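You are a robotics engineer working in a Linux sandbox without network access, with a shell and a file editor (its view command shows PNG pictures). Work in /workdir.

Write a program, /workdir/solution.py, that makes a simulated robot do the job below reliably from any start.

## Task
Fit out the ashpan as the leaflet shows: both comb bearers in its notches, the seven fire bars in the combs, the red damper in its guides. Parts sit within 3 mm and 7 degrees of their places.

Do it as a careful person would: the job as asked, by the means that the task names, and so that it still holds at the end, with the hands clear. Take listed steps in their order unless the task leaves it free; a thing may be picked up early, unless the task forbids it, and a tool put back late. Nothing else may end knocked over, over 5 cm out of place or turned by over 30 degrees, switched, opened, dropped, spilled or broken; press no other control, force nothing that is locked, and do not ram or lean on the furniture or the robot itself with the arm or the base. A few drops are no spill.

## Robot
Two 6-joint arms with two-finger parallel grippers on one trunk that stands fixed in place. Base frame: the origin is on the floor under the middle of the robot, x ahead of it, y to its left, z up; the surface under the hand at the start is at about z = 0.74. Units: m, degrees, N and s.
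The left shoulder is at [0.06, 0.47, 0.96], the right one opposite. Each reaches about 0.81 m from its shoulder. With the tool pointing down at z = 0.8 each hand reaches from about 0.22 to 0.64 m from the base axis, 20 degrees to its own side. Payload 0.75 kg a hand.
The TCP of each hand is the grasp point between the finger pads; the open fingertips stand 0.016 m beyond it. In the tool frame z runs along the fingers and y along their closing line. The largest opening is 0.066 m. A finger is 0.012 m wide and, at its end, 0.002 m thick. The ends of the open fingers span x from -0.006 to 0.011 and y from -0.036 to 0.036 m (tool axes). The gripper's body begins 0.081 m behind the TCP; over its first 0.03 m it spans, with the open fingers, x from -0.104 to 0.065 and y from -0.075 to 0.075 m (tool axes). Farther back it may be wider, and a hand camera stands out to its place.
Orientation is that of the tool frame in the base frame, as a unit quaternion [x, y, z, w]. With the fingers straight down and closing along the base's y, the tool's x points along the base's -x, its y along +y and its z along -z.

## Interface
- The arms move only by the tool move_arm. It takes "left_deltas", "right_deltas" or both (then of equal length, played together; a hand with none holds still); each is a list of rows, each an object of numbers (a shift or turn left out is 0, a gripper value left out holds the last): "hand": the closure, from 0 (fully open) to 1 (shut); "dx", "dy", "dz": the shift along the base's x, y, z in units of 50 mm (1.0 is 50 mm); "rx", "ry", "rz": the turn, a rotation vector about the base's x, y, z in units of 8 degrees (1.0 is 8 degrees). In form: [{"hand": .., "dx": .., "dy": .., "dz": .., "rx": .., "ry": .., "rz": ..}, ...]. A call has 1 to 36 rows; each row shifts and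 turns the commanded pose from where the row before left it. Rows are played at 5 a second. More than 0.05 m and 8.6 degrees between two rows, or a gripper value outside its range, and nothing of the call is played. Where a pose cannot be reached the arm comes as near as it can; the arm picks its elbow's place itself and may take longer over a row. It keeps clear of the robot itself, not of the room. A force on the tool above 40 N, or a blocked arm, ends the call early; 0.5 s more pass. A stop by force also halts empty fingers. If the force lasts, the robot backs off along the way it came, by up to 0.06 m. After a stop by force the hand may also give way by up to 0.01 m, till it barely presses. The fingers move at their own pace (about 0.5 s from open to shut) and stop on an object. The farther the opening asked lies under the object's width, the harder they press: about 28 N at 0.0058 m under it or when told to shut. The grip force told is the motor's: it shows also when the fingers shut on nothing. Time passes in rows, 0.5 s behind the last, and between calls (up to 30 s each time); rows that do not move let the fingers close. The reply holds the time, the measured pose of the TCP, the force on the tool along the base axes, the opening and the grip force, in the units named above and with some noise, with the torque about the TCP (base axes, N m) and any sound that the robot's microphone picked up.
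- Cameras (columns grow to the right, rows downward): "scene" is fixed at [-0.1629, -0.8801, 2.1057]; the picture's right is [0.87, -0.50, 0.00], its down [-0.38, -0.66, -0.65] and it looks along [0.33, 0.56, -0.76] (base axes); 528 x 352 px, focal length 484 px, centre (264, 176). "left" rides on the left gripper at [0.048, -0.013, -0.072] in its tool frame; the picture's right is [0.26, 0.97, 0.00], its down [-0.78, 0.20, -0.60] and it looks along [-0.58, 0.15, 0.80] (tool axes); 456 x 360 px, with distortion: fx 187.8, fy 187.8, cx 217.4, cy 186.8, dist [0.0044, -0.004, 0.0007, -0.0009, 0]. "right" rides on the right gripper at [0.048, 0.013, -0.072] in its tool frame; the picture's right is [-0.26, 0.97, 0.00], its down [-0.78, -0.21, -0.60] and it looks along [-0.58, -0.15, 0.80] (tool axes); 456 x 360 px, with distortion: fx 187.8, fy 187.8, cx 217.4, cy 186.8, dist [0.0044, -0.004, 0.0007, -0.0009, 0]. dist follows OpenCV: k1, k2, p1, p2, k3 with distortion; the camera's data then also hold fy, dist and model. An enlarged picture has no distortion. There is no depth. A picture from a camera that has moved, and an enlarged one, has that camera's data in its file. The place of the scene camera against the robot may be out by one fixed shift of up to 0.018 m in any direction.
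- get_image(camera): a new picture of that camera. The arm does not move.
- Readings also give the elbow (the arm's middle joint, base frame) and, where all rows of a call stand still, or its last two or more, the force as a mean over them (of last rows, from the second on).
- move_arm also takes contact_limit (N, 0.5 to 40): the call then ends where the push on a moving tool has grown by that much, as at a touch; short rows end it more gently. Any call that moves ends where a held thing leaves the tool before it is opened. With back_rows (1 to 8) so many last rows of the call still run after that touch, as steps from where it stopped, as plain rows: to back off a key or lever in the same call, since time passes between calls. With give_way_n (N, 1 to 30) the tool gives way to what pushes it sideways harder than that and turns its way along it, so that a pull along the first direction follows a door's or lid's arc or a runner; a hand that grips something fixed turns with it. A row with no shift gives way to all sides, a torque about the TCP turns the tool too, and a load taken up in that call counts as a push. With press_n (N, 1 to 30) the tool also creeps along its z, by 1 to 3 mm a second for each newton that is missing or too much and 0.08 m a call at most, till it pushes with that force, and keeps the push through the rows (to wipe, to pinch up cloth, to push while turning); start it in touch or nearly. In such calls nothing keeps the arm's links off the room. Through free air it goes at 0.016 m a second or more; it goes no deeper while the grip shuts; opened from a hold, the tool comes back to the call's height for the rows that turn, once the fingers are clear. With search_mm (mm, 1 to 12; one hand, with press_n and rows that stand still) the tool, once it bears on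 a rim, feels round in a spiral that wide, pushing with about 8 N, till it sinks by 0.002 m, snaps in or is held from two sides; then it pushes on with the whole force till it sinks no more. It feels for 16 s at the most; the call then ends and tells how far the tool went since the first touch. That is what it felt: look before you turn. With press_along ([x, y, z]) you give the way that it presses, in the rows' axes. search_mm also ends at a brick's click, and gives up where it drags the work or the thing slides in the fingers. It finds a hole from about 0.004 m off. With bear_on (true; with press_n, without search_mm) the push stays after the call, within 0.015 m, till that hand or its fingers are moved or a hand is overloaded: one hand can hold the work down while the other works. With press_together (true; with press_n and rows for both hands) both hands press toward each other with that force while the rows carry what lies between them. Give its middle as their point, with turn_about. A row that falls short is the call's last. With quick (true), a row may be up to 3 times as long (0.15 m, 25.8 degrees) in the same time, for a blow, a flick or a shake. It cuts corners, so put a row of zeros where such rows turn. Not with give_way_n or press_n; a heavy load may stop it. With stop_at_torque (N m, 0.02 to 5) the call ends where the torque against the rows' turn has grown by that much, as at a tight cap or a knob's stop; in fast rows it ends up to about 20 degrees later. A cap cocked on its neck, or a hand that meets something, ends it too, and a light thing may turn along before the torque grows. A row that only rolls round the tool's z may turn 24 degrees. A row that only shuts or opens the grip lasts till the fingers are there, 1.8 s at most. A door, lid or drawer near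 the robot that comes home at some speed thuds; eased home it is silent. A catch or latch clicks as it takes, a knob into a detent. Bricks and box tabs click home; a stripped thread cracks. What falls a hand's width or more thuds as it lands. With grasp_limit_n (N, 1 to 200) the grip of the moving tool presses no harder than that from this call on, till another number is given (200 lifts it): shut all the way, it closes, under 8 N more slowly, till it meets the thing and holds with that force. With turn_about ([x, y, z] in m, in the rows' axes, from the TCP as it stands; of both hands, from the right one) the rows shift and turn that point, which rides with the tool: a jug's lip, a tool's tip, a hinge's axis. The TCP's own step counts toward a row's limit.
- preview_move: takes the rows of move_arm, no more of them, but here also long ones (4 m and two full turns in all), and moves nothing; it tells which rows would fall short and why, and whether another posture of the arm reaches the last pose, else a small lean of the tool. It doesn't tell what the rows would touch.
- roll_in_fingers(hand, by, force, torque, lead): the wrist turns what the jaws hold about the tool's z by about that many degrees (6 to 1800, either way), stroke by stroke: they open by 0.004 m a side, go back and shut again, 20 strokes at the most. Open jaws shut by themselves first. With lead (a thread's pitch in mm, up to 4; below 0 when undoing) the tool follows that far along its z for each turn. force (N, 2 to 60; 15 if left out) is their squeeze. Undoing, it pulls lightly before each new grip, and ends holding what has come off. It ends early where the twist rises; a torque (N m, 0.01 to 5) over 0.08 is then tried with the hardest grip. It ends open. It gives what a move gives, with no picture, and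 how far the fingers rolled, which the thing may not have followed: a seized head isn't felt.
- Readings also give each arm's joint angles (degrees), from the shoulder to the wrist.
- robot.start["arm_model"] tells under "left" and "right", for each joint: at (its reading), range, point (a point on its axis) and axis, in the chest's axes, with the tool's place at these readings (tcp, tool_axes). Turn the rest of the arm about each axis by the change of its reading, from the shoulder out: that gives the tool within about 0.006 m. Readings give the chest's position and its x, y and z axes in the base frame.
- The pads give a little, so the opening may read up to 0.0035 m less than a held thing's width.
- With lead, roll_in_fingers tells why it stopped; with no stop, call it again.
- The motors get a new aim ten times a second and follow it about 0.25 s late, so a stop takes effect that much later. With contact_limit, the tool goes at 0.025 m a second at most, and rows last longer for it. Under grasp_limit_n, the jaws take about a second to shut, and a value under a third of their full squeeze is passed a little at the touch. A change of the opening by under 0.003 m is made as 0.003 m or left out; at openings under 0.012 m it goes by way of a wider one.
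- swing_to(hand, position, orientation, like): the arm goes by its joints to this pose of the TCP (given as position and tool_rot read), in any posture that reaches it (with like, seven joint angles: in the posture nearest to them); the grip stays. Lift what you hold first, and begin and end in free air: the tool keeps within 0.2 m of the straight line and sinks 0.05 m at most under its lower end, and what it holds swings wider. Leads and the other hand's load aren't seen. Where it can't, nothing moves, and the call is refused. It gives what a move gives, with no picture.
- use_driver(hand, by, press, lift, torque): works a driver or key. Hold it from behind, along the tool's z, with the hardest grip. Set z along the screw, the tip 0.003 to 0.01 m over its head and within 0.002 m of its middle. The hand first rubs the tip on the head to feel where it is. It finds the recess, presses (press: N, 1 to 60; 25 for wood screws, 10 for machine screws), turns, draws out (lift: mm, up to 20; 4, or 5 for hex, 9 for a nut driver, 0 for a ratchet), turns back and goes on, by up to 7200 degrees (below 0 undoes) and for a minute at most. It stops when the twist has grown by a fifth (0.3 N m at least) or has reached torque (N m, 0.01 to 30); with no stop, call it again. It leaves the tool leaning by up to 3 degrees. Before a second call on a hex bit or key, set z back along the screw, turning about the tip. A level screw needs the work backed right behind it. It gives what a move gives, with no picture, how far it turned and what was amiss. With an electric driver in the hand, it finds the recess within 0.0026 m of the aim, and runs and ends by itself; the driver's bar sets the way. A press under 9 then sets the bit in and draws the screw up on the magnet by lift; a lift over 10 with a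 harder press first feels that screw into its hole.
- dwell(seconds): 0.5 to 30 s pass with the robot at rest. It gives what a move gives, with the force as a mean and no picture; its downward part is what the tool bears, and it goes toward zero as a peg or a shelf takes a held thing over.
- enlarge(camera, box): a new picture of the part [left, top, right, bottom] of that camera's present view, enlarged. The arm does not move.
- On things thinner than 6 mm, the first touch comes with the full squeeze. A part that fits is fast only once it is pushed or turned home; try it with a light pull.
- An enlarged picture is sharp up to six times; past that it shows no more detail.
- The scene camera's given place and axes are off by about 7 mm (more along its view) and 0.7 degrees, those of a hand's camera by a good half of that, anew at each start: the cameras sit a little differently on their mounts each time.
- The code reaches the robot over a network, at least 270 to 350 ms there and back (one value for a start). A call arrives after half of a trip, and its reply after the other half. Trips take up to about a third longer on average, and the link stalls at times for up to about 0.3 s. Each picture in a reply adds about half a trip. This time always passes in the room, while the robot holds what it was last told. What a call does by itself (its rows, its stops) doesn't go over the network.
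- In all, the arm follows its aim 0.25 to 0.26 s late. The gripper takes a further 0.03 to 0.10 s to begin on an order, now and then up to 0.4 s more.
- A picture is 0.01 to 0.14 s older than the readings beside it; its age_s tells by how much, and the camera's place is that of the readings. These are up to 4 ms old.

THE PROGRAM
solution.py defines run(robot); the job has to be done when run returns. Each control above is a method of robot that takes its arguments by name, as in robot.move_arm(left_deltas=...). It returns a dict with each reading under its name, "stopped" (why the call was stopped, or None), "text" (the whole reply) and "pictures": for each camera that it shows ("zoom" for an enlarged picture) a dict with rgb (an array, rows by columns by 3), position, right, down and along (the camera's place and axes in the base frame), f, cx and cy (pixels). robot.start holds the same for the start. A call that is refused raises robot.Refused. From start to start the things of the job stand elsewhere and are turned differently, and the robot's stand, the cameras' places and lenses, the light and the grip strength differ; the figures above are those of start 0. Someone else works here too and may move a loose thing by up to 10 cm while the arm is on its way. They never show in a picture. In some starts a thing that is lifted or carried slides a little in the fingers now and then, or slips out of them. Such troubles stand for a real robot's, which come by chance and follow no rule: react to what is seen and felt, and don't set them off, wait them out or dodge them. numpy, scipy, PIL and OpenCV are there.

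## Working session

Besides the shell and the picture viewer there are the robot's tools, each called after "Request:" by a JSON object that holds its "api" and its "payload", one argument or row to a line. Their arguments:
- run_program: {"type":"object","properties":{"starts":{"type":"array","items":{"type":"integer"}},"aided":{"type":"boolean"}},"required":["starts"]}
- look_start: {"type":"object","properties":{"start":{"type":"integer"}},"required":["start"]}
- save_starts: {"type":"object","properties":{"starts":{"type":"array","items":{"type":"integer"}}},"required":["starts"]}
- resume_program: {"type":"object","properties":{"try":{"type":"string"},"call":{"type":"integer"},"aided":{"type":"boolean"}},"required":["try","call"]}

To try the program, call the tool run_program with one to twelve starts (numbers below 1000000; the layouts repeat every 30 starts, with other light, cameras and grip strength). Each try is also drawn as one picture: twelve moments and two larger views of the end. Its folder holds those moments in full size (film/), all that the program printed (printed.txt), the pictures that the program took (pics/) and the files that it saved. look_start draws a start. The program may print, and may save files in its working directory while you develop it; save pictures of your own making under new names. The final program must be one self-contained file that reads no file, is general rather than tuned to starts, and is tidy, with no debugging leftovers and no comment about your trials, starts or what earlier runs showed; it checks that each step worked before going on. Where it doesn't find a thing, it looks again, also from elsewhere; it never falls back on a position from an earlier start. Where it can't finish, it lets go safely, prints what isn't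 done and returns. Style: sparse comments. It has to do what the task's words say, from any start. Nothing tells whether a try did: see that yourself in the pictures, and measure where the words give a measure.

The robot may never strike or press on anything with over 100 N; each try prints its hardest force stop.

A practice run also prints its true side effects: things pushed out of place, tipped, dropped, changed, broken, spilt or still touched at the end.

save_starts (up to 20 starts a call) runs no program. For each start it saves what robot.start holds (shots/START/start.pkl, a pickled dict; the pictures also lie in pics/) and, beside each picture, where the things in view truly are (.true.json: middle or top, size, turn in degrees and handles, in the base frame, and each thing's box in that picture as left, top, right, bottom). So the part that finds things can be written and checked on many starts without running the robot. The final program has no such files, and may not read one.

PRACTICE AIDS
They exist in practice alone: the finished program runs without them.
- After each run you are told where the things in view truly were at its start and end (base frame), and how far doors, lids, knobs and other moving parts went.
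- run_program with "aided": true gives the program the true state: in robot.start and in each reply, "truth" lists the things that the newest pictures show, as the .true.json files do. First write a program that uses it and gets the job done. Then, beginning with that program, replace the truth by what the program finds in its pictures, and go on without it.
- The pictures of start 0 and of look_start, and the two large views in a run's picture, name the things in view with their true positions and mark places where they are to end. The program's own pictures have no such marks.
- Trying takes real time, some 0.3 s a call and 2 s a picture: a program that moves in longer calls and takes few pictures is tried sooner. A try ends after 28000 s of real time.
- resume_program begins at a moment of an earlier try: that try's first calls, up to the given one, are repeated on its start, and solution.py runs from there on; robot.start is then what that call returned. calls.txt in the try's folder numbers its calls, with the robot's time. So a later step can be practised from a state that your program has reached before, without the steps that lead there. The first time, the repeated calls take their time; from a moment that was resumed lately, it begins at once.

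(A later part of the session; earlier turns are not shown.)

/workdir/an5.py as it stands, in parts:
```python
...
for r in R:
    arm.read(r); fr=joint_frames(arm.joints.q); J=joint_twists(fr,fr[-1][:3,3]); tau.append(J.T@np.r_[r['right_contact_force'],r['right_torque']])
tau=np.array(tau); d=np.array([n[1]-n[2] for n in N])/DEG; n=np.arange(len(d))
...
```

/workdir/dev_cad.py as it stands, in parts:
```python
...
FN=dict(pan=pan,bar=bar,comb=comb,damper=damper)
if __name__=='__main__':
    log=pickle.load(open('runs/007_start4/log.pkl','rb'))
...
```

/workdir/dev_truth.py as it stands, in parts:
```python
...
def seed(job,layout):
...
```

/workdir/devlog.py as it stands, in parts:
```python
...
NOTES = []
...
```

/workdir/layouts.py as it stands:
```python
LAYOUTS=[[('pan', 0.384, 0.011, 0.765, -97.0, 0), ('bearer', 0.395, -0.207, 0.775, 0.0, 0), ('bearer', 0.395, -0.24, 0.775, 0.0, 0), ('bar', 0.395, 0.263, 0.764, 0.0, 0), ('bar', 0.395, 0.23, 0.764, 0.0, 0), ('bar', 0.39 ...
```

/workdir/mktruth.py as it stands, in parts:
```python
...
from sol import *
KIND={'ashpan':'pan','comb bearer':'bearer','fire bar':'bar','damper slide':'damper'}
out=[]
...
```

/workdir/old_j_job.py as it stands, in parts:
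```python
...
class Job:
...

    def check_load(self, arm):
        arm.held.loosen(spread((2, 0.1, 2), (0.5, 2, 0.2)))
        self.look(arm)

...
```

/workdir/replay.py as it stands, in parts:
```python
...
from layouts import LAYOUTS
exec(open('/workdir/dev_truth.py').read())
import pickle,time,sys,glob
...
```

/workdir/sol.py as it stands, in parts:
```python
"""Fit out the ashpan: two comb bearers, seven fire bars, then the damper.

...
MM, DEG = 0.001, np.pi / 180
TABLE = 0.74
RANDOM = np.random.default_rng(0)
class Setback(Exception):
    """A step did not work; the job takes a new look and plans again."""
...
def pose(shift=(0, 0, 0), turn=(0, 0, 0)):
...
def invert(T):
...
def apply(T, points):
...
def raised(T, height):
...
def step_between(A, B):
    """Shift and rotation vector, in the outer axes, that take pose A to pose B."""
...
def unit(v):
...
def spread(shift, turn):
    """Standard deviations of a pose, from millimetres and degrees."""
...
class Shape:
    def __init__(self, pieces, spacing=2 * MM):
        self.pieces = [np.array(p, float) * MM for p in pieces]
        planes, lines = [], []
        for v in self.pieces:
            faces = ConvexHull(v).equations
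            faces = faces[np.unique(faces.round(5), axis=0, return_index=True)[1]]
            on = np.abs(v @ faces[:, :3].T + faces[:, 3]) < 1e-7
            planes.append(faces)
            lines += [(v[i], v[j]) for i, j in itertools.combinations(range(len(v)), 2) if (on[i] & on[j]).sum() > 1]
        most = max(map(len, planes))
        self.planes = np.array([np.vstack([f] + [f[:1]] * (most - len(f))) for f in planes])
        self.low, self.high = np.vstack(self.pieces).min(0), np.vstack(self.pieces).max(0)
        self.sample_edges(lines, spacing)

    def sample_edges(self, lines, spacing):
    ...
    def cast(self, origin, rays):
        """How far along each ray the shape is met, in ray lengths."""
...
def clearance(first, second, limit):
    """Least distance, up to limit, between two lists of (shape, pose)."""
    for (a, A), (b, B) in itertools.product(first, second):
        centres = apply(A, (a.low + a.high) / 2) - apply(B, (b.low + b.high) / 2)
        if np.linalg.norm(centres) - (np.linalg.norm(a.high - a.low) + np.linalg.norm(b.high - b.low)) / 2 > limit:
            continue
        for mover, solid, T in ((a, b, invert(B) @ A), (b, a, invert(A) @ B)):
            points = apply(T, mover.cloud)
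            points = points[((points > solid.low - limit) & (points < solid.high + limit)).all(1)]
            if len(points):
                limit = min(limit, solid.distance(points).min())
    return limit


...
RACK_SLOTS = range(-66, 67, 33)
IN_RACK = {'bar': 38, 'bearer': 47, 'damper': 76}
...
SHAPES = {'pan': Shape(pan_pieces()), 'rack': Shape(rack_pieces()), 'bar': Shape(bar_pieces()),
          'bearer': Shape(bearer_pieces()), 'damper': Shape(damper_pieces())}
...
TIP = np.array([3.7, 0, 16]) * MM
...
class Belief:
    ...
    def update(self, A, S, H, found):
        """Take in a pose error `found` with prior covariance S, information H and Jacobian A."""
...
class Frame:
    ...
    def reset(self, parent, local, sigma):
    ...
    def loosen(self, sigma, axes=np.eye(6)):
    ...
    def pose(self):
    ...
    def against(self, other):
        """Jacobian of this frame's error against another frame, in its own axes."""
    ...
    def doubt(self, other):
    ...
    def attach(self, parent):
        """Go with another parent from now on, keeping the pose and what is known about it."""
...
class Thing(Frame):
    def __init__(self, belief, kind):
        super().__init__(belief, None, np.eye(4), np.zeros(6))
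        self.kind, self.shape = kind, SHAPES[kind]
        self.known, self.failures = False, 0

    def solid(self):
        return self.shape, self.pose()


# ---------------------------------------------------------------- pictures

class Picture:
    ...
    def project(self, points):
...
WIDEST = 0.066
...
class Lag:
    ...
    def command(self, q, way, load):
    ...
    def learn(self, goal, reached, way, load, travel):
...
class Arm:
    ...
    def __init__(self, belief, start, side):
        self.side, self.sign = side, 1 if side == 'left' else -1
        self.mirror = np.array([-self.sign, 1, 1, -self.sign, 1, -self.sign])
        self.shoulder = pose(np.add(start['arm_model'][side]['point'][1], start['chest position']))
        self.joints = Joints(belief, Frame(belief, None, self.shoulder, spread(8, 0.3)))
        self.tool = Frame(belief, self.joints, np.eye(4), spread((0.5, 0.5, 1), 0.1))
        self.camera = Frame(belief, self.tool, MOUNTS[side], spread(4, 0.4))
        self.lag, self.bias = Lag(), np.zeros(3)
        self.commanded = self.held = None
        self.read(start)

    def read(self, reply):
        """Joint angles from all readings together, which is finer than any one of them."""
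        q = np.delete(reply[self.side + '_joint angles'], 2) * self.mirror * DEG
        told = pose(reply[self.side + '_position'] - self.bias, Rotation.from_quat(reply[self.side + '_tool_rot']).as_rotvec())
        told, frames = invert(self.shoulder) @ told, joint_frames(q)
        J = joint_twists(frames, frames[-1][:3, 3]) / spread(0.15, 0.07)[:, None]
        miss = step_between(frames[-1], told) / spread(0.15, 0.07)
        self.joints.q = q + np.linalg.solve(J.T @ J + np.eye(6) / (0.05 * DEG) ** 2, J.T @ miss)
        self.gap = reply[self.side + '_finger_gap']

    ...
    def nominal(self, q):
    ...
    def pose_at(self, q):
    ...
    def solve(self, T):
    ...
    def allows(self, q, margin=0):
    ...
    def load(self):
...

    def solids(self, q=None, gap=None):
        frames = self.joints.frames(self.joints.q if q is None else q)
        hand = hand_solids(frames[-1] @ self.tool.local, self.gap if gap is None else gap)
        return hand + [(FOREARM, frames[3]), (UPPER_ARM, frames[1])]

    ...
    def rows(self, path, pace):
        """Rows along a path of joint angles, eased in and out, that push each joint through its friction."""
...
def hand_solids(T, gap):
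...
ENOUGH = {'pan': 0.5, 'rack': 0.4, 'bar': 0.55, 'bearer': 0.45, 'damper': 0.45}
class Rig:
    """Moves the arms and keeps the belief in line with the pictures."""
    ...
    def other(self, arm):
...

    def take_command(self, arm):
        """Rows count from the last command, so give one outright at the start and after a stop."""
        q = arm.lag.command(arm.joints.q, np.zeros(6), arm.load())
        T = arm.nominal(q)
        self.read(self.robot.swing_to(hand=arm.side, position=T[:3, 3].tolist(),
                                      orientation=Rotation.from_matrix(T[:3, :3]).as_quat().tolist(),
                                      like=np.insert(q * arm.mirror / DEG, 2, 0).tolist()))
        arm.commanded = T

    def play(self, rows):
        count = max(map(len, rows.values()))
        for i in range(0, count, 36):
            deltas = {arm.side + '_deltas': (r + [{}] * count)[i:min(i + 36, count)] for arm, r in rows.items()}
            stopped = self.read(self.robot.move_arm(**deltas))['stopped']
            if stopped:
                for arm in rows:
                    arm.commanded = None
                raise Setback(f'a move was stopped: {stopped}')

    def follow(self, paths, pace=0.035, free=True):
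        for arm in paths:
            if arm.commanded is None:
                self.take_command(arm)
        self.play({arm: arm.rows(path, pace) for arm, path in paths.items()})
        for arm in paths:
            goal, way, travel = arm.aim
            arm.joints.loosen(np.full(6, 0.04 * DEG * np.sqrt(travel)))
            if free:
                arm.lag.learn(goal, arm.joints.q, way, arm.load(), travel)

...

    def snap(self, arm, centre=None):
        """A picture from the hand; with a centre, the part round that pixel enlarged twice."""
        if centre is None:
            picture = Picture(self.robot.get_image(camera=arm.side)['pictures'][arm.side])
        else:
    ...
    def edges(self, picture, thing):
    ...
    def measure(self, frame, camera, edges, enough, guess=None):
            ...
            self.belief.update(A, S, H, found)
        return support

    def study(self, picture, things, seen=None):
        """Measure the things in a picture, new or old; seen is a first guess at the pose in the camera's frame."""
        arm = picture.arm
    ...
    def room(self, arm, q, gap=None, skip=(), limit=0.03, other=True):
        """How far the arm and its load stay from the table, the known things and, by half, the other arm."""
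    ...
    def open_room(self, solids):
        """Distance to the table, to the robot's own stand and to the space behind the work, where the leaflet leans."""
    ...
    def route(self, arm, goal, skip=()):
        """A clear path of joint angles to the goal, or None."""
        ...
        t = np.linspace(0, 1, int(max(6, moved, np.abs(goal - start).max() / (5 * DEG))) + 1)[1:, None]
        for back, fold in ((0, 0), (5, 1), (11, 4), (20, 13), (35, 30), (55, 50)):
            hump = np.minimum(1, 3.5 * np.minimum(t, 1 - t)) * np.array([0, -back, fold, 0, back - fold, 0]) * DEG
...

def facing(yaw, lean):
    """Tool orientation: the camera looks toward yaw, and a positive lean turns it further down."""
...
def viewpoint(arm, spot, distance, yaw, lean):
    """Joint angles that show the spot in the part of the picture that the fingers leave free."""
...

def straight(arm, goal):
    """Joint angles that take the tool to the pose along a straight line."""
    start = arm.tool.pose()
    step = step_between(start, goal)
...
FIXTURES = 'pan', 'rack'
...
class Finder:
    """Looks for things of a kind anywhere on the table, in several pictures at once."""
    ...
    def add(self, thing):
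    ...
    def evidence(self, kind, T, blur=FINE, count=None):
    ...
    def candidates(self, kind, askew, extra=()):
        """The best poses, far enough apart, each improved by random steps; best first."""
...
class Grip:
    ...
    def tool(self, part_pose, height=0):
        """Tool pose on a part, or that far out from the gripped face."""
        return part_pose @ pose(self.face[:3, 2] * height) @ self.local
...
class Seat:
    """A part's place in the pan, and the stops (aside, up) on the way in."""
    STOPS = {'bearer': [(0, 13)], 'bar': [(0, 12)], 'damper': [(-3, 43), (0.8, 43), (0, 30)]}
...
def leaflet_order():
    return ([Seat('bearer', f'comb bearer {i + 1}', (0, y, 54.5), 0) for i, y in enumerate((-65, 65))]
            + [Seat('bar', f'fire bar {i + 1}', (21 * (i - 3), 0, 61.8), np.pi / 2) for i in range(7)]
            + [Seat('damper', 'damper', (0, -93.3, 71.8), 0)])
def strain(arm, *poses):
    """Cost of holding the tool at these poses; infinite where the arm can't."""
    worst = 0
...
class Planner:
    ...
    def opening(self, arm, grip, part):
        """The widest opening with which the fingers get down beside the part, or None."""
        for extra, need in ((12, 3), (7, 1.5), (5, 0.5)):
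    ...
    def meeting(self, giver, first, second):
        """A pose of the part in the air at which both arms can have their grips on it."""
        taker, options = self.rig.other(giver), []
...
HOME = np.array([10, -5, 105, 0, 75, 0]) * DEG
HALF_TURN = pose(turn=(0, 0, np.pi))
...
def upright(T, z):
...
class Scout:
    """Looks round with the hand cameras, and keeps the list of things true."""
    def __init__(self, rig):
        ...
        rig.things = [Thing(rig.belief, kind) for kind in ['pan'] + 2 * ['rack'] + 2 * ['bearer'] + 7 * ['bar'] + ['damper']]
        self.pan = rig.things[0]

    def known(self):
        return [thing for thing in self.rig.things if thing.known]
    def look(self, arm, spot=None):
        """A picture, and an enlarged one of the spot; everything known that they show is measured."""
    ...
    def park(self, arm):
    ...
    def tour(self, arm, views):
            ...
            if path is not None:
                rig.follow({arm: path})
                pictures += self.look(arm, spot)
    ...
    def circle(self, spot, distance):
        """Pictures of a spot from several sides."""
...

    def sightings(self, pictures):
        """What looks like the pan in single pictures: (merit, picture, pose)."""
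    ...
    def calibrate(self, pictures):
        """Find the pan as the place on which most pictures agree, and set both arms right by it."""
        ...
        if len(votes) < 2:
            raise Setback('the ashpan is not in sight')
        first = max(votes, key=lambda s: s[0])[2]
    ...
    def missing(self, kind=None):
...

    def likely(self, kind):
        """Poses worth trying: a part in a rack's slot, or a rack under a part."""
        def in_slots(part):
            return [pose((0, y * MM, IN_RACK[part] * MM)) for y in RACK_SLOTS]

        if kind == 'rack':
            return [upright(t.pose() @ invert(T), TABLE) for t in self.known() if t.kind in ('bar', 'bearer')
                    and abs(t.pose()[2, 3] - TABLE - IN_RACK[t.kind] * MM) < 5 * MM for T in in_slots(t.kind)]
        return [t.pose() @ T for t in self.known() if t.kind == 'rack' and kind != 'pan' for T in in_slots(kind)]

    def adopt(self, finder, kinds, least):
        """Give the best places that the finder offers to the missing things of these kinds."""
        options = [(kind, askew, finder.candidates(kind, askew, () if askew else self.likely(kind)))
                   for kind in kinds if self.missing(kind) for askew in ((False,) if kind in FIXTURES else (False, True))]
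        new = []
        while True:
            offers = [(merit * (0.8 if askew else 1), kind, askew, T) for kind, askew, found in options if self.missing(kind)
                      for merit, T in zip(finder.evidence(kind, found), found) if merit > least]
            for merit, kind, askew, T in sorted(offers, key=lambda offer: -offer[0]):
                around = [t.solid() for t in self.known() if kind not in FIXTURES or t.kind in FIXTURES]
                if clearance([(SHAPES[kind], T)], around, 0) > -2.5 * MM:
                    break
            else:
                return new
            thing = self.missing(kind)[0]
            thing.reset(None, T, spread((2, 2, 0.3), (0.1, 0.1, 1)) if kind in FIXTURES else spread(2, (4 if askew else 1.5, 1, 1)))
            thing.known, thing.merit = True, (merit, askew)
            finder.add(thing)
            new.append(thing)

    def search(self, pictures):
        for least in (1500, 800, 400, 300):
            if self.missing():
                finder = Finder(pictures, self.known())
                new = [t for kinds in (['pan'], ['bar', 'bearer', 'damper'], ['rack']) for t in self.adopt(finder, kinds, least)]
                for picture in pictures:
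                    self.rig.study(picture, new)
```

```bash
cd /workdir && python - <<'E'
p='lib/d_rig.py'; s=open(p).read()
old=s[s.index("    def take_command("):s.index("    def follow(")]
new='''    def take_command(self, arm):
        """Rows count from the last command, so give one outright at the start and after a stop."""
        q = arm.lag.command(arm.joints.q, np.zeros(6), arm.load())
        T = arm.commanded = arm.nominal(q)
        try:
            self.read(self.robot.swing_to(hand=arm.side, position=T[:3, 3].tolist(),
                                          orientation=Rotation.from_matrix(T[:3, :3]).as_quat().tolist(),
                                          like=np.insert(q * arm.mirror / DEG, 2, 0).tolist()))
        except self.robot.Refused:
            pass

    def play(self, arm, rows, **options):
        for i in range(0, len(rows), 36):
            stopped = self.read(self.robot.move_arm(**{arm.side + '_deltas': rows[i:i + 36]}, **options))['stopped']
            if stopped:
                arm.commanded = None
                raise Setback(f'a move was stopped: {stopped}')
            if any(a.lost_load() for a in self.arms):
                arm.commanded = None
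                raise Setback('a part has slipped from the fingers')

'''
s=s.replace(old,new)
old=s[s.index("    def follow("):s.index("    def snap(")]
new='''    def follow(self, arm, path, pace=0.035, free=True):
        if arm.commanded is None:
            self.take_command(arm)
        self.play(arm, arm.rows(path, pace))
        goal, way, travel = arm.aim
        arm.joints.loosen(np.full(6, 0.04 * DEG * np.sqrt(travel)))
        if free:
            arm.lag.learn(goal, arm.joints.q, way, arm.load(), travel)

    def reach(self, arm, goal, pace=0.012, free=True):
        """Go straight to a pose of the tool."""
        start = arm.tool.pose()
        step = step_between(start, goal)
        n = int(np.linalg.norm(step[:3]) / (4 * MM)) + 1
        self.follow(arm, [arm.solve(pose(start[:3, 3] + t * step[:3], t * step[3:]) @ pose(-start[:3, 3]) @ start)
                          for t in np.arange(1, n + 1) / n], pace, free)

    def set_gap(self, arm, gap):
        self.play(arm, [{'hand': float(np.clip(1 - gap / WIDEST, 0, 1))}])

'''
s=s.replace(old,new)
s=s.replace("""        return support

    def study""","""            return support
        return min(support, enough - 0.01)

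    def study""")
open(p,'w').write(s)

p='lib/c_arm.py'; s=open(p).read()
s=s.replace("""    def solids(self, q=None""","""    def lost_load(self):
        return self.held is not None and self.gap < 0.3 * self.grip.width

    def solids(self, q=None""")
s=s.replace("self.commanded = self.held = None","self.commanded = self.held = self.grip = None")
open(p,'w').write(s)

p='lib/b_belief.py'; s=open(p).read()
s=s.replace("self.known, self.failures = False, 0","self.known = False")
s=s.replace("""        return self.shape, self.pose()
""","""        return self.shape, self.pose()

    def middle(self):
        return apply(self.pose(), self.shape.middle)
""")
open(p,'w').write(s)

p='lib/a_geom.py'; s=open(p).read()
s=s.replace("""        self.sample_edges(lines, spacing)
""","""        self.middle = (self.low + self.high) / 2
        self.sample_edges(lines, spacing)
""").replace("apply(A, (a.low + a.high) / 2) - apply(B, (b.low + b.high) / 2)","apply(A, a.middle) - apply(B, b.middle)")
open(p,'w').write(s)

p='lib/e_route.py'; s=open(p).read()
old=s[s.index("        for back, fold in ((0, 0)"):s.index("def facing")]
new='''        lifts = [np.array([0, -back, fold, 0, back - fold, 0]) for back, fold in ((0, 0), (5, 1), (11, 4), (20, 13), (35, 30), (55, 50))]
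        for detour in lifts + [lifts[k % 6] + RANDOM.normal(size=6) * (20, 8, 12, 20, 20, 30) for k in range(90)]:
            path = start + t * (goal - start) + np.minimum(1, 3.5 * np.minimum(t, 1 - t)) * detour * DEG
            if all(arm.allows(q, -8 * DEG) and self.room(arm, q, skip=skip) >= need for q in RANDOM.permutation(path)):
                return path
        return None

    def go(self, arm, goal, skip=()):
        path = self.route(arm, goal, skip)
        if path is None:
            raise Setback(f'the {arm.side} arm finds no clear way')
        self.follow(arm, path)


'''
s=s.replace(old,new)
s=s[:s.index("\n\ndef straight")]
open(p,'w').write(s)

p='lib/h_scout.py'; s=open(p).read()
s=s.replace("rig.follow({arm: path})","rig.follow(arm, path)")
open(p,'w').write(s)
E
cat > lib/g_plan.py <<'E'


# ---------------------------------------------------------------- grips and seats

# For each face of a part: its roll about the long axis, where the fingertips go (y, z), the width, the offsets from the middle.
FACES = {'bar': [(0, (0, -9), 12, (0, 12, -12, 24, -24)), (82, (3.3, -14.2), 27, (0, 14, -14, 24, -24)),
                 (-82, (-3.3, -14.2), 27, (0, 14, -14, 24, -24)), (180, (0, -12), 9, (0, 14, -14))],
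         'bearer': [(0, (0, -16), 8, (0, 10.5, -10.5, 21, -21)), (90, (3, -12.5), 25, (10.5, -10.5, 31.5, -31.5)),
                    (-90, (-3, -12.5), 25, (10.5, -10.5, 31.5, -31.5)), (180, (0, -10), 8, (0, 21, -21))],
         'damper': [(0, (0, -12), 3, (0, 8, -8)), (90, (1, -46), 44, (32, -32)), (-90, (-1, -46), 44, (32, -32))]}
HOVER = 0.06


class Grip:
    def __init__(self, face, offset, lean, yaw):
        roll, tip, width, _ = face
        self.roll, self.width = roll * DEG, width * MM
        self.face = pose(np.r_[0, tip] * MM, (self.roll, 0, 0))
        corner = 4.9 * MM * np.sin(abs(lean) * DEG) * (0.4 if roll == 0 else 1)
        self.local = self.face @ pose(turn=(0, 0, yaw)) @ pose((-offset * MM, 0, corner)) @ facing(0, lean * DEG) @ pose(-TIP)
        self.cost = (offset / 20) ** 2 + ((lean - 20) / 35) ** 2 + max(0, abs(lean) - 30) / 12

    def tool(self, part_pose, height=0):
        """Tool pose on a part, or that far out from the gripped face."""
        return part_pose @ pose(self.face[:3, 2] * height) @ self.local


GRIPS = {kind: [Grip(face, offset, lean, yaw) for face in faces for offset in face[3] for yaw in (0, np.pi)
                for lean in (-40, -28, -15, 0, 15, 28, 40)] for kind, faces in FACES.items()}


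class Seat:
    """A part's place in the pan, and the stops (aside, up) on the way in."""
    STOPS = {'bearer': [(0, 13)], 'bar': [(0, 12)], 'damper': [(-3, 43), (0.8, 43), (0, 30)]}

    def __init__(self, pan, kind, name, place, yaw):
        self.pan, self.kind, self.name = pan, kind, name
        self.locals = [pose(np.array(place) * MM, (0, 0, yaw + flip)) for flip in (0, np.pi)]
        self.stops = [pose((0, aside * MM, up * MM)) for aside, up in self.STOPS[kind]]
        self.hover = pose((0, 0, 0.08 if kind == 'damper' else 0.05))

    def holds(self, part, distance=2.6 * MM, angle=6 * DEG):
        return part.kind == self.kind and any(
            np.linalg.norm(apply(T, part.shape.middle) - part.middle()) < distance
            and np.linalg.norm(step_between(T, part.pose())[3:]) < angle for T in self.pan.pose() @ np.array(self.locals))


def leaflet_order(pan):
    return ([Seat(pan, 'bearer', f'comb bearer {i + 1}', (0, y, 54.5), 0) for i, y in enumerate((-65, 65))]
            + [Seat(pan, 'bar', f'fire bar {i + 1}', (21 * (i - 3), 0, 61.8), np.pi / 2) for i in range(7)]
            + [Seat(pan, 'damper', 'damper', (0, -93.3, 71.8), 0)])


def strain(arm, *poses):
    """Cost of holding the tool at these poses; infinite where the arm can't."""
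    worst = 0
    for T in poses:
        q = arm.solve(T)
        if not arm.allows(q, 2 * DEG):
            return np.inf
        worst = max(worst, 2 * np.exp(-np.minimum(q - arm.LOW, arm.HIGH - q) / (8 * DEG)).sum() + (q[3] / 1.2) ** 2)
    return worst


def hands_apart(first, second):
    if np.linalg.norm((first.local - second.local)[:3, 3]) < 0.03:
        return False
    return all(clearance(hand_solids(first.tool(np.eye(4), a), first.width + 0.012),
                         hand_solids(second.tool(np.eye(4), b), second.width + 0.012), 0.02) > 0.015
               for a, b in ((0, 0), (0, 0.03), (0.03, 0)))


class Planner:
    """Chooses arms and grips that take a part to a seat, through hand-overs if need be."""

    def __init__(self, rig, pan):
        self.rig, self.pan, self.variety = rig, pan, 0

    def picks(self, part):
        T = part.pose()
        costs = {(arm, grip): strain(arm, grip.tool(T), grip.tool(T, HOVER)) + grip.cost + self.variety * RANDOM.random()
                 for arm in self.rig.arms for grip in GRIPS[part.kind] if (T @ grip.face)[2, 2] > 0.55}
        return {key: cost for key, cost in costs.items() if cost < np.inf}

    def put(self, arm, grip, seat):
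        """The cost of seating a part that the arm holds by this grip, and the better way round for it."""
        pan, options = self.pan.pose(), [(np.inf, None)]
        for local in seat.locals if grip.roll == 0 else ():
            cost = strain(arm, grip.tool(pan @ local), grip.tool(pan @ seat.hover @ local))
            if cost < np.inf and self.rig.open_room(hand_solids(grip.tool(pan @ local), grip.width)) > 5 * MM:
                options.append((cost, local))
        return min(options, key=lambda option: option[0])

    def puts(self, seat):
        costs = {(arm, grip): self.put(arm, grip, seat)[0] for arm in self.rig.arms for grip in GRIPS[seat.kind]}
        return {key: cost for key, cost in costs.items() if cost < np.inf}

    def rank(self, parts, seats):
        """The parts, led by the one for the first seat with which all seats are filled with the least trouble."""
        picks, puts = [self.picks(part) for part in parts], [self.puts(seat) for seat in seats]
        cost = np.array([[min([10] + [pick[key] + put[key] for key in pick if key in put]) for pick in picks] for put in puts])
        cost[0] -= 100
        best = parts[linear_sum_assignment(cost)[1][0]]
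        return sorted(parts, key=lambda part: part is not best)

    def opening(self, arm, grip, part):
        """The widest opening with which the fingers get down beside the part, or None."""
        for extra, need in ((12, 3), (7, 1.5), (5, 0.5)):
            gap = grip.width + extra * MM
            if all(self.rig.room(arm, arm.solve(grip.tool(part.pose(), height)), gap, [part], 5 * MM, False) > need * MM
                   for height in (0, 0.015, HOVER)):
                return gap
        return None

    def pick(self, part, seat):
        """Arm, grip and opening for taking a part on its way to the seat, or None."""
        picks, puts = self.picks(part), self.puts(seat)
        for arm, grip in sorted(picks, key=lambda key: picks[key] + puts.get(key, 10)):
            gap = self.opening(arm, grip, part)
            if gap and ((arm, grip) in puts or self.relay(arm, grip, part.kind, puts)):
                return arm, grip, gap
        return None

    def relay(self, giver, first, kind, puts, twice=True):
        """Where to hand the part over and the taker's grip, from which it is seated or once more handed over."""
        taker = self.rig.other(giver)
        grips = [grip for grip in GRIPS[kind] if (taker, grip) in puts or twice and first.roll != 0 and grip.roll == 0]
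        for second in sorted(grips, key=lambda grip: grip.cost + puts.get((taker, grip), 10)):
            meeting = self.meeting(giver, first, second) if hands_apart(first, second) else None
            if meeting is not None and ((taker, second) in puts or self.relay(taker, second, kind, puts, False)):
                return meeting, second
        return None

    def meeting(self, giver, first, second):
        """A pose of the part in the air at which both arms can have their grips on it."""
        taker, options = self.rig.other(giver), []
        for x, yaw in itertools.product((0.34, 0.4), np.arange(12) * 30 * DEG):
            T = pose((x, 0, TABLE + 0.19), (0, 0, yaw)) @ pose(turn=(-(first.roll + second.roll) / 2, 0, 0))
            options.append((strain(giver, first.tool(T), first.tool(T, HOVER))
                            + strain(taker, second.tool(T), second.tool(T, HOVER)), T))
        for cost, T in sorted(options, key=lambda option: option[0]):
            if cost < np.inf:
                one, two = (arm.solids(arm.solve(grip.tool(T)), grip.width) for arm, grip in ((giver, first), (taker, second)))
                if clearance(one[4:], two[4:], 0.03) > 0.025 and self.rig.open_room(one[:5] + two[:5]) > 0.02:
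                    return T
        return None
E
python - <<'E'
p='/workdir/lib/h_scout.py'; s=open(p).read()
s=s.replace("""        self.pan = rig.things[0]
""","""        self.pan = rig.things[0]
        self.seats = leaflet_order(self.pan)
""")
old=s[s.index("    def likely("):]
new='''    def likely(self, kind):
        """Poses worth trying: where a thing was last, a part in a seat or a rack's slot, a rack under a part."""
        def in_slots(part):
            return [pose((0, y * MM, IN_RACK[part] * MM)) for y in RACK_SLOTS]

        last = [thing.pose() for thing in self.missing(kind) if thing.pose()[2, 3] > 0.5]
        if kind == 'rack':
            return last + [upright(t.pose() @ invert(T), TABLE) for t in self.known() if t.kind in ('bar', 'bearer')
                           and abs(t.pose()[2, 3] - TABLE - IN_RACK[t.kind] * MM) < 5 * MM for T in in_slots(t.kind)]
        return (last + [self.pan.pose() @ seat.locals[0] for seat in self.seats if seat.kind == kind]
                + [t.pose() @ T for t in self.known() if t.kind == 'rack' and kind != 'pan' for T in in_slots(kind)])

    def in_pan(self, part):
        return (np.abs(apply(invert(self.pan.pose()), part.middle())) < (0.085, 0.1, 0.1)).all()

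    def adopt(self, finder, kinds, least):
        """Give the best places that the finder offers to the missing things of these kinds."""
        options = [(kind, askew, finder.candidates(kind, askew, () if askew else self.likely(kind)))
                   for kind in kinds if self.missing(kind) for askew in ((False,) if kind in FIXTURES else (False, True))]
        options += [(kind, askew, found @ HALF_TURN) for kind, askew, found in options if kind == 'pan']
        new = []
        while True:
            offers = [(merit * (0.8 if askew else 1), kind, askew, T) for kind, askew, found in options if self.missing(kind)
                      for merit, T in zip(finder.evidence(kind, found), found) if merit > least]
            for merit, kind, askew, T in sorted(offers, key=lambda offer: -offer[0]):
                around = [t.solid() for t in self.known() if kind not in FIXTURES or t.kind in FIXTURES]
                if clearance([(SHAPES[kind], T)], around, 0) > -2.5 * MM:
                    break
            else:
                return new
            thing = self.missing(kind)[0]
            thing.reset(None, T, spread((2, 2, 0.3), (0.1, 0.1, 1)) if kind in FIXTURES else spread(2, (5 if askew else 2, 1, 1)))
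            thing.known = True
            finder.add(thing)
            new.append(thing)

    def search(self, pictures, steps=(1500, 800, 400, 300)):
        """Find the missing things, the plainest first."""
        for least in steps:
            if self.missing():
                finder = Finder(pictures, [t for t in self.known() if not self.rig.holder(t)])
                new = [t for kinds in (['pan'], ['bar', 'bearer', 'damper'], ['rack']) for t in self.adopt(finder, kinds, least)]
                for picture in pictures:
                    self.rig.study(picture, new)
                for thing in new:
                    points = apply(thing.pose(), thing.shape.cloud)
                    self.rig.backdrop.append((points[:, 1].max(), points[:, 1].min(), points[:, 0].max()))
                    if thing.kind not in FIXTURES and self.in_pan(thing):
                        thing.attach(self.pan)
                self.review(pictures, new)
        for picture in pictures:
            picture.clues = None

    def review(self, pictures, things):
        """Give up the places that these pictures speak against."""
        for thing in things:
            if not self.rig.holder(thing) and support(pictures, thing, 200) < ENOUGH[thing.kind] - 0.03:
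                thing.known = False


def support(pictures, thing, least):
    """How well the pictures bear out a thing; not a number where they show too few of its edge points."""
    values, counts = np.array([p.support.get(thing, (0, 0)) for p in pictures] + [(0, 0)]).T
    return values @ counts / counts.sum() if counts.sum() >= least else np.nan
'''
s=s.replace(old,new)
open(p,'w').write(s)
p='/workdir/lib/d_rig.py'; s=open(p).read()
s=s.replace("""    def read(self, reply):""","""    def holder(self, thing):
        return next((arm for arm in self.arms if arm.held is thing), None)

    def read(self, reply):""")
open(p,'w').write(s)
E
cat > lib/j_job.py <<'E'


# ---------------------------------------------------------------- handling parts

class Handler:
    """The steps of taking and placing a part; each is checked, and a failed check is a Setback."""

    def __init__(self, rig, scout, planner):
        self.rig, self.scout, self.planner, self.pan = rig, scout, planner, scout.pan

    def confirm(self, pictures, thing, looseness):
        """Make sure that the pictures bear out a thing, if need be by letting it lie further off."""
        if support(pictures, thing, 40) < ENOUGH[thing.kind]:
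            thing.loosen(looseness)
            for picture in pictures:
                self.rig.study(picture, [thing])
            if support(pictures, thing, 40) < ENOUGH[thing.kind]:
                raise Setback(f'a {thing.kind} is not where it was expected')

    def take(self, arm, part, grip, gap):
        rig, giver = self.rig, self.rig.holder(part)
        rig.set_gap(arm, max(gap, 0.03))
        rig.go(arm, arm.solve(grip.tool(part.pose(), HOVER)))
        part.loosen(spread((1.5, 1.5, 0.3), (1, 0.3, 1)))
        self.confirm(self.scout.look(arm), part, spread((4, 4, 2), (6, 2, 3)))
        if gap < 0.03:
            rig.set_gap(arm, gap)
        for height in (0.02, 0):
            for _ in range(3):
                goal = grip.tool(part.pose(), height)
                rig.reach(arm, goal, free=height > 0)
                miss = step_between(goal, arm.tool.pose())[:3]
                if abs(miss @ goal[:3, 1]) < 1.2 * MM and np.linalg.norm(miss) < (4 if height else 2) * MM:
                    break
        if miss @ (part.pose() @ grip.face)[:3, 2] > 4 * MM:
            raise Setback(f'the fingers do not get down beside a {part.kind}')
        rig.set_gap(arm, 0)
        if not max(grip.width - 4 * MM, MM) < arm.gap < grip.width + 2.5 * MM:
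            raise Setback(f'the fingers did not shut on a {part.kind}')
        off = step_between(invert(grip.local), invert(arm.tool.pose()) @ part.pose())
        part.reset(arm.tool, pose(off[:3] * (1, 0, 1)) @ invert(grip.local), spread((1, 0.4, 1), (2, 2, 0.7)))
        arm.held, arm.grip = part, grip
        if giver:
            self.let_go(giver, arm.tool)
        else:
            rig.reach(arm, raised(arm.tool.pose(), HOVER))
        self.check_load(arm)

    def let_go(self, arm, parent):
        part, arm.held = arm.held, None
        part.attach(parent)
        self.rig.set_gap(arm, max(arm.gap + 6 * MM, 12.5 * MM))
        self.rig.reach(arm, pose((part.pose() @ arm.grip.face)[:3, 2] * HOVER) @ arm.tool.pose(), pace=0.02)

    def check_load(self, arm, watcher=None):
        """Measure how the part lies in the fingers, since it may slide there."""
        part = arm.held
        part.loosen(spread((1.5, 0.1, 1.5), (0.5, 1.5, 0.2)))
        pictures = (self.scout.look(watcher, part.middle()) if watcher else []) + self.scout.look(arm)
        self.confirm(pictures, part, spread((5, 1, 5), (4, 8, 2)))
        return pictures

    def hand_over(self, giver, seat):
        rig, part = self.rig, giver.held
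        relay = self.planner.relay(giver, giver.grip, part.kind, self.planner.puts(seat))
        if relay is None:
            self.set_down(giver)
            raise Setback(f'the {part.kind} cannot be handed over from this grip')
        meeting, grip = relay
        self.scout.park(rig.other(giver))
        rig.go(giver, giver.solve(meeting @ invert(part.local)))
        self.check_load(giver)
        self.take(rig.other(giver), part, grip, grip.width + 0.012)

    def put(self, arm, seat, local):
        rig, part = self.rig, arm.held

        def goal(stop):
            return self.pan.pose() @ stop @ local @ invert(part.local)

        self.scout.park(rig.other(arm))
        rig.go(arm, arm.solve(goal(seat.hover)))
        watcher = self.scout.watch(rig.other(arm), self.pan.pose() @ seat.stops[0] @ local, part.shape)
        self.pan.loosen(spread((1, 1, 0), (0, 0, 0.5)))
        self.confirm(self.check_load(arm, watcher), self.pan, spread((5, 5, 0), (0, 0, 3)))
        for stop in seat.stops:
            for _ in range(4):
                rig.reach(arm, goal(stop), free=stop is seat.stops[0])
                self.check_load(arm, watcher)
                miss = step_between(self.pan.pose() @ stop @ local, part.pose())[:3] @ part.pose()[:3, :3]
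                if (np.abs(miss) < np.array([1.6, 1.1, 2.2]) * MM).all():
                    break
        for _ in range(3):
            rig.reach(arm, goal(pose((0, 0, 1.2 * MM))), free=False)
            self.check_load(arm, watcher)
            if seat.holds(part, 3.2 * MM):
                break
        else:
            raise Setback(f'{seat.name} does not go down into its place')
        self.let_go(arm, self.pan)
        part.loosen(spread(1.5, (3, 1, 1)))
        rig.set_gap(arm, 0.04)
        pictures = (self.scout.look(watcher, part.middle()) if watcher else []) + self.scout.look(arm)
        self.confirm(pictures, part, spread(4, (6, 3, 3)))
        if not seat.holds(part):
            raise Setback(f'{seat.name} does not sit right')

    def set_down(self, arm):
        """Lay the held part on a bare patch of the table."""
        rig, part = self.rig, arm.held
        level = pose(turn=(-arm.grip.roll, 0, 0))
        height = TABLE + MM - apply(level, part.shape.cloud)[:, 2].min()
        around = [t.solid() for t in self.scout.known() if t is not part]
        for x, y, yaw in itertools.product((0.4, 0.33, 0.47, 0.26), np.arange(-0.2, 0.45, 0.04), np.arange(4) * np.pi / 2):
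            T = pose((x, y, height), (0, 0, yaw)) @ level
            tool = T @ invert(part.local)
            if (strain(arm, tool, raised(tool, HOVER)) < np.inf
                    and clearance(hand_solids(tool, arm.gap) + [(part.shape, T)], around, 0.03) > 0.025):
                self.scout.park(rig.other(arm))
                rig.go(arm, arm.solve(raised(tool, HOVER)))
                rig.reach(arm, tool, free=False)
                return self.let_go(arm, None)
        raise Setback(f'there is no room to lay a {part.kind} down')

    def back_off(self, arm):
        """After a setback: note a lost part, and draw the hand out of the work."""
        rig = self.rig
        if arm.lost_load():
            arm.held.attach(None)
            arm.held.known, arm.held = False, None
        if rig.room(arm, arm.joints.q) < 0.015:
            if arm.held is None and arm.gap < 0.05:
                rig.set_gap(arm, max(arm.gap + 5 * MM, 12.5 * MM))
            way = np.array([0, 0, 1]) if arm.held else unit(np.array([0, 0, 0.5]) - arm.tool.pose()[:3, 2])
            rig.reach(arm, pose(way * HOVER) @ arm.tool.pose(), free=False)


# ---------------------------------------------------------------- the job

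class Job:
    MOST_SETBACKS = 25

    def __init__(self, robot):
        self.rig = Rig(robot)
        self.scout = Scout(self.rig)
        self.planner = Planner(self.rig, self.scout.pan)
        self.handler = Handler(self.rig, self.scout, self.planner)
        self.calibrated, self.spot, self.surveys = False, None, 0

    def seated(self, part):
        return not self.rig.holder(part) and any(seat.holds(part) for seat in self.scout.seats)

    def open_seats(self):
        parts = [part for part in self.scout.known() if not self.rig.holder(part)]
        return [seat for seat in self.scout.seats if not any(map(seat.holds, parts))]

    def survey(self):
        self.surveys += 1
        return self.scout.survey((0, 25, -25)[(self.surveys - 1) % 3])

    def take_stock(self):
        """Find everything at the start; after a setback, find again what may have moved."""
        rig, scout = self.rig, self.scout
        for arm in sorted(rig.arms, key=lambda arm: not arm.lost_load()):
            if arm.lost_load():
                self.spot = np.r_[arm.held.middle()[:2], TABLE + 0.03]
            self.handler.back_off(arm)
        if not self.calibrated:
            pictures, self.calibrated = scout.calibrate(self.survey()), True
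            return scout.search(pictures)
        near = [t for t in scout.known() if np.linalg.norm((t.middle() - self.spot)[:2]) < 0.12 and not rig.holder(t)]
        for thing in near:
            if thing.kind in FIXTURES or self.seated(thing):
                thing.loosen(spread((2, 2, 0), (0, 0, 1)) if thing.kind in FIXTURES else spread(1, (2, 0.7, 0.7)))
            else:
                thing.known = False
        pictures = scout.circle(self.spot, 0.25)
        scout.review(pictures, scout.known())
        scout.search(pictures, (1500, 800))
        if scout.missing():
            pictures += self.survey()
            scout.review(pictures, scout.known())
            scout.search(pictures)

    def fetch(self, seat):
        scout = self.scout
        spare = [part for part in scout.known() if part.kind == seat.kind and not self.seated(part)]
        if not spare:
            raise Setback(f'no {seat.kind} is in sight')
        strays = [part for part in spare if scout.in_pan(part)]
        for part in self.planner.rank(strays or spare, [s for s in self.open_seats() if s.kind == seat.kind]):
            self.spot, plan = part.middle(), self.planner.pick(part, seat)
            if plan:
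                scout.park(self.rig.other(plan[0]))
                return self.handler.take(plan[0], part, *plan[1:])
        raise Setback(f'no grip takes a {seat.kind} to its seat')

    def fit(self, seat):
        if not self.scout.pan.known:
            raise Setback('the ashpan is not in sight')
        if not any(arm.held for arm in self.rig.arms):
            self.fetch(seat)
        self.spot = self.scout.pan.middle()
        for _ in range(3):
            arm = next(arm for arm in self.rig.arms if arm.held)
            if arm.held.kind != seat.kind:
                return self.handler.set_down(arm)
            local = self.planner.put(arm, arm.grip, seat)[1]
            if local is not None:
                return self.handler.put(arm, seat, local)
            self.handler.hand_over(arm, seat)
        raise Setback(f'no hand can seat {seat.name}')

    def inspect(self):
        scout = self.scout
        parts = [part for part in scout.known() if self.seated(part)]
        for part in parts:
            part.loosen(spread(1, (1.5, 0.5, 0.5)))
        scout.review(scout.circle(scout.pan.middle(), 0.25), parts)
        if self.open_seats():
            raise Setback(f'{self.open_seats()[0].name} is not in its place')

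    def work(self):
        for _ in range(self.MOST_SETBACKS):
            try:
                self.take_stock()
                while self.open_seats():
                    self.fit(self.open_seats()[0])
                    self.planner.variety = 0
                return self.inspect()
            except (Setback, self.rig.robot.Refused) as setback:
                print('Looking again:', setback)
                self.planner.variety += 0.5

    def finish(self):
        """Let go of whatever is held, take the hands away and tell what is left undone."""
        for arm in self.rig.arms:
            try:
                self.handler.back_off(arm)
                if arm.held:
                    self.handler.set_down(arm)
                self.scout.park(arm)
            except (Setback, self.rig.robot.Refused) as setback:
                print(f'The {arm.side} hand stays where it is:', setback)
        left = [seat.name for seat in self.open_seats()]
        print('Not done: ' + ', '.join(left) if left else 'All parts are in their places.')


def run(robot):
    job = Job(robot)
    try:
        job.work()
    finally:
        job.finish()
E
python - <<'E'
p='/workdir/lib/h_scout.py'; s=open(p).read()
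s=s.replace('''    def sightings(self''','''    def watch(self, arm, T, shape):
        """Bring the idle arm's camera to where it sees the side of a part at the pose T; None where it can't."""
        rig, points, options = self.rig, apply(T, shape.cloud[::4]), []
        blockers = [(s, invert(B)) for s, B in rig.other(arm).solids() + [self.pan.solid()]]
        for yaw, lean, distance in itertools.product(range(-120, 121, 20), (-60, -45, -30), (0.25, 0.32)):
            q = viewpoint(arm, points.mean(0), distance, yaw * DEG, lean * DEG)
            if arm.allows(q, 2 * DEG):
                eye = (arm.pose_at(q) @ arm.camera.local)[:3, 3]
                hidden = np.any([s.cast(apply(B, eye), (points - eye) @ B[:3, :3].T) < 1 for s, B in blockers], 0).mean()
                sight = unit(points.mean(0) - eye)
                options.append(((sight @ T[:3, 0]) ** 2 + 0.5 * sight[2] ** 2 + 1.5 * hidden + 2 * distance, q))
        for _, q in sorted(options, key=lambda option: option[0])[:40]:
            path = rig.route(arm, q) if rig.room(arm, q) > 0.025 else None
            if path is not None:
                rig.follow(arm, path)
                return arm
        return None

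    def sightings(self''')
open(p,'w').write(s)
E
cat > dev_hooks.py <<'E'

import builtins, time, resource
VERB=open('verbose.txt','w')
def say(*a):
    builtins.print(*a); builtins.print('!!',*a,file=VERB,flush=True)
def note(*a,**k): builtins.print(*a,file=VERB,flush=True)
STATE={'job':None}
def ncall(): return len(STATE['job'].rig.robot.log)-1
def print(*a): say('#%d'%ncall(),*[str(x)[:110] for x in a])
KINDS={'ashpan':'pan','comb bearer':'bearer','fire bar':'bar','damper slide':'damper'}
def draw(pic,rig,scale=1.3):
    im=cv2.resize((pic.rgb*np.where(pic.free,1,.75)[:,:,None]).astype(np.uint8),None,fx=scale,fy=scale,interpolation=cv2.INTER_CUBIC)
    now,pic.arm.joints.q=pic.arm.joints.q,pic.q
    for t in rig.things:
        if t.known:
            e=rig.edges(pic,t); col=(0,255,0) if pic.support.get(t,(0,))[0]>=ENOUGH[t.kind] else (255,0,255)
            for u in pic.project(apply(invert(pic.arm.camera.pose())@t.pose(),e.points))*scale: im[int(u[1]),int(u[0])]=col
    pic.arm.joints.q=now
    return im
def name_of(t): return t.kind[:3]+str(STATE['job'].rig.things.index(t))
def hook(cls,name,after,before=None):
    f=getattr(cls,name)
    def g(self,*a,**k):
        if before: before(self,*a,**k)
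        out=f(self,*a,**k)
        if after: after(self,out,*a,**k)
        return out
    setattr(cls,name,g)
hook(Job,'__init__',lambda j,o,r: STATE.update(job=j))
def keep(pic,rig):
    NOTES.append(('look',pic.n,cv2.imencode('.jpg',draw(pic,rig)[:,:,::-1],[1,90])[1].tobytes(),[(t.kind,t.pose(),t.known) for t in rig.things]))
hook(Rig,'snap',lambda r,pic,*a: setattr(pic,'n',ncall()))
def after_look(sc,pics,arm,*a,**k):
    for pic in pics:
        if sc.known(): keep(pic,sc.rig)
        note('  #%d look'%pic.n,arm.side[0]+'z'*(pic.zoom-1),' '.join('%s:%.2f'%(name_of(t),s[0]) for t,s in pic.support.items()))
    held=[a for a in sc.rig.arms if a.held]
    if held: h=held[0]; note('      held off',step_between(invert(h.grip.local),h.held.local)/spread(1,1),'doubt',h.held.doubt(h.tool)/spread(1,1))
hook(Scout,'look',after_look)
def rpy(T): return Rotation.from_matrix(T[:3,:3]).as_euler('xyz',degrees=True).round()
def after_adopt(sc,new,finder,kinds,least):
    for t in new: note('  adopt',least,name_of(t),(t.middle()/MM).round(),rpy(t.pose()))
hook(Scout,'adopt',after_adopt)
def after_search(sc,o,pics,*a):
    note('  searched; missing',[t.kind for t in sc.missing()],'cpu %.0f'%time.process_time(),'mem',resource.getrusage(0).ru_maxrss//1000)
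    for p in pics[1:24:2]: keep(p,sc.rig)
hook(Scout,'search',after_search)
def before_review(sc,pics,things):
    note('  review',' '.join('%s:%.2f'%(name_of(t),support(pics,t,200)) for t in things))
hook(Scout,'review',None,before_review)
def after_reach(rig,o,arm,goal,*a,**k):
    r=rig.robot.log[-1][2]; note('  #%d reach'%ncall(),arm.side[0],'z %.1f'%((goal[2,3]-TABLE)/MM),'miss',step_between(goal,arm.tool.pose())[:3]/MM,'F',np.array(r[arm.side+'_contact_force']),'gap %.1f'%(arm.gap/MM))
hook(Rig,'reach',after_reach)
def after_gap(rig,out,arm,gap):
    r=rig.robot.log[-1][2]; note('  #%d gap'%ncall(),arm.side[0],'%.1f -> %.1f'%(gap/MM,arm.gap/MM),r[arm.side+'_grasp_force'],'t',r['time'])
hook(Rig,'set_gap',after_gap)
def gname(g):
    T=invert(g.face)@g.local@pose(TIP); z=T[:3,2]; s=np.sign(-T[0,0])
    return 'r%.0f o%.0f l%.0f'%(g.roll/DEG,-T[0,3]*s/MM,np.degrees(np.arcsin(-z[0]*s)))
hook(Handler,'take',None,lambda h,arm,part,grip,gap: note('TAKE #%d'%ncall(),name_of(part),arm.side,gname(grip),'gap %.0f'%(gap/MM),(part.middle()/MM).round(),rpy(part.pose())))
def seat_err(p,seat): return min((step_between(np.eye(4),invert(seat.pan.pose()@l@pose(p.shape.middle))@p.pose()@pose(p.shape.middle))/spread(1,1) for l in seat.locals),key=lambda v:np.abs(v[3:]).sum())
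def before_put(h,arm,seat,local): STATE['put']=arm.held,seat; note('PUT #%d'%ncall(),seat.name,arm.side)
def after_put(h,out,arm,seat,local):
    p=STATE.pop('put')[0]; note('  SEATED',seat.name,seat_err(p,seat),'doubt',p.doubt(seat.pan)/spread(1,1))
hook(Handler,'put',after_put,before_put)
hook(Handler,'check_load',lambda h,o,arm,*a: 'put' in STATE and note('      to seat',seat_err(*STATE['put'])))
hook(Scout,'watch',lambda sc,o,arm,T,shape: note('  watch',o and (unit(apply(T,shape.middle)-arm.camera.pose()[:3,3])@T[:3,:3],round(np.linalg.norm(apply(T,shape.middle)-arm.camera.pose()[:3,3]),2))))
def after_finish(job,o):
    for seat in job.scout.seats:
        e=[seat_err(p,seat) for p in job.scout.known() if p.kind==seat.kind]
        if e: note('FINAL',seat.name,min(e,key=lambda v:np.abs(v[:3]).sum()))
    note('cpu %.0f'%time.process_time(),'mem',resource.getrusage(0).ru_maxrss//1000)
hook(Job,'finish',after_finish)
E
cat > t_plan.py <<'E'
from sol import *
from layouts import LAYOUTS
exec(open('dev_truth.py').read())
import pickle,time,sys
np.set_printoptions(precision=2,suppress=True,linewidth=200)
def gname(g):
    T=invert(g.face)@g.local@pose(TIP); z=T[:3,2]; s=np.sign(-T[0,0])
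    return 'r%.0f o%.0f l%.0f'%(g.roll/DEG,-T[0,3]*s/MM,np.degrees(np.arcsin(-z[0]*s)))
def make(L):
    class R: start=pickle.load(open(f'shots/{L}/start.pkl','rb'))
    job=Job(R); seed(job,L)
    for a in job.rig.arms: a.joints.q=HOME*a.mirror
    return job
if __name__=='__main__':
  for L in (eval(sys.argv[1])):
    job=make(L); t0=time.time(); out=[]; pl=job.planner
    for seat in job.scout.seats:
        spare=[p for p in job.scout.known() if p.kind==seat.kind and not job.seated(p)]
        for part in pl.rank(spare,[s for s in job.open_seats() if s.kind==seat.kind]):
            plan=pl.pick(part,seat)
            if plan: break
        if plan:
            arm,grip,gap=plan; s='%s %s g%.0f'%(arm.side[0],gname(grip),(gap-grip.width)/MM)
            while pl.put(arm,grip,seat)[1] is None:
                grip=pl.relay(arm,grip,part.kind,pl.puts(seat))[1]; arm=job.rig.other(arm); s+=' => '+gname(grip)
            out.append(s)
        else: out.append('FAIL %s picks %d puts %d'%(part.pose()[:2,3],len(pl.picks(part)),len(pl.puts(seat))))
        part.reset(job.scout.pan,seat.locals[0],np.zeros(6))
    print(L,'%.0fs'%(time.time()-t0),' | '.join(out).replace('r0 ','').replace(' g12',''),flush=True)
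E
./mk.sh dev_hooks.py devlog.py; OMP_NUM_THREADS=1 timeout 500 python t_plan.py "[0,2,4,12]"
```

```text
0 3s r o-0 l15 | r o-10 l28 g7 | l o0 l15 | l o-0 l15 | l o-0 l15 | l o-0 l15 | l o0 l15 | r o-0 l15 | r o-0 l15 | r o-0 l15
2 2s r o0 l15 | r o-21 l28 => o21 l-40 | l o0 l15 | l o0 l15 | l o0 l28 | l o-0 l28 | l o-24 l28 | r o0 l15 | r o0 l15 | r o-0 l15
4 2s r o-0 l15 | r o-21 l15 g7 | l o0 l15 | l o-12 l15 | l o0 l28 | l o0 l28 | l o-12 l28 | r o-0 l15 | r o-0 l28 | r o-0 l15
12 3s r o-10 l28 g7 | r o-0 l15 | l o-0 l15 | l o-0 l15 | l o-0 l15 | l o0 l15 | l o0 l15 | r o-0 l15 | r o-0 l15 | r o-0 l15
```

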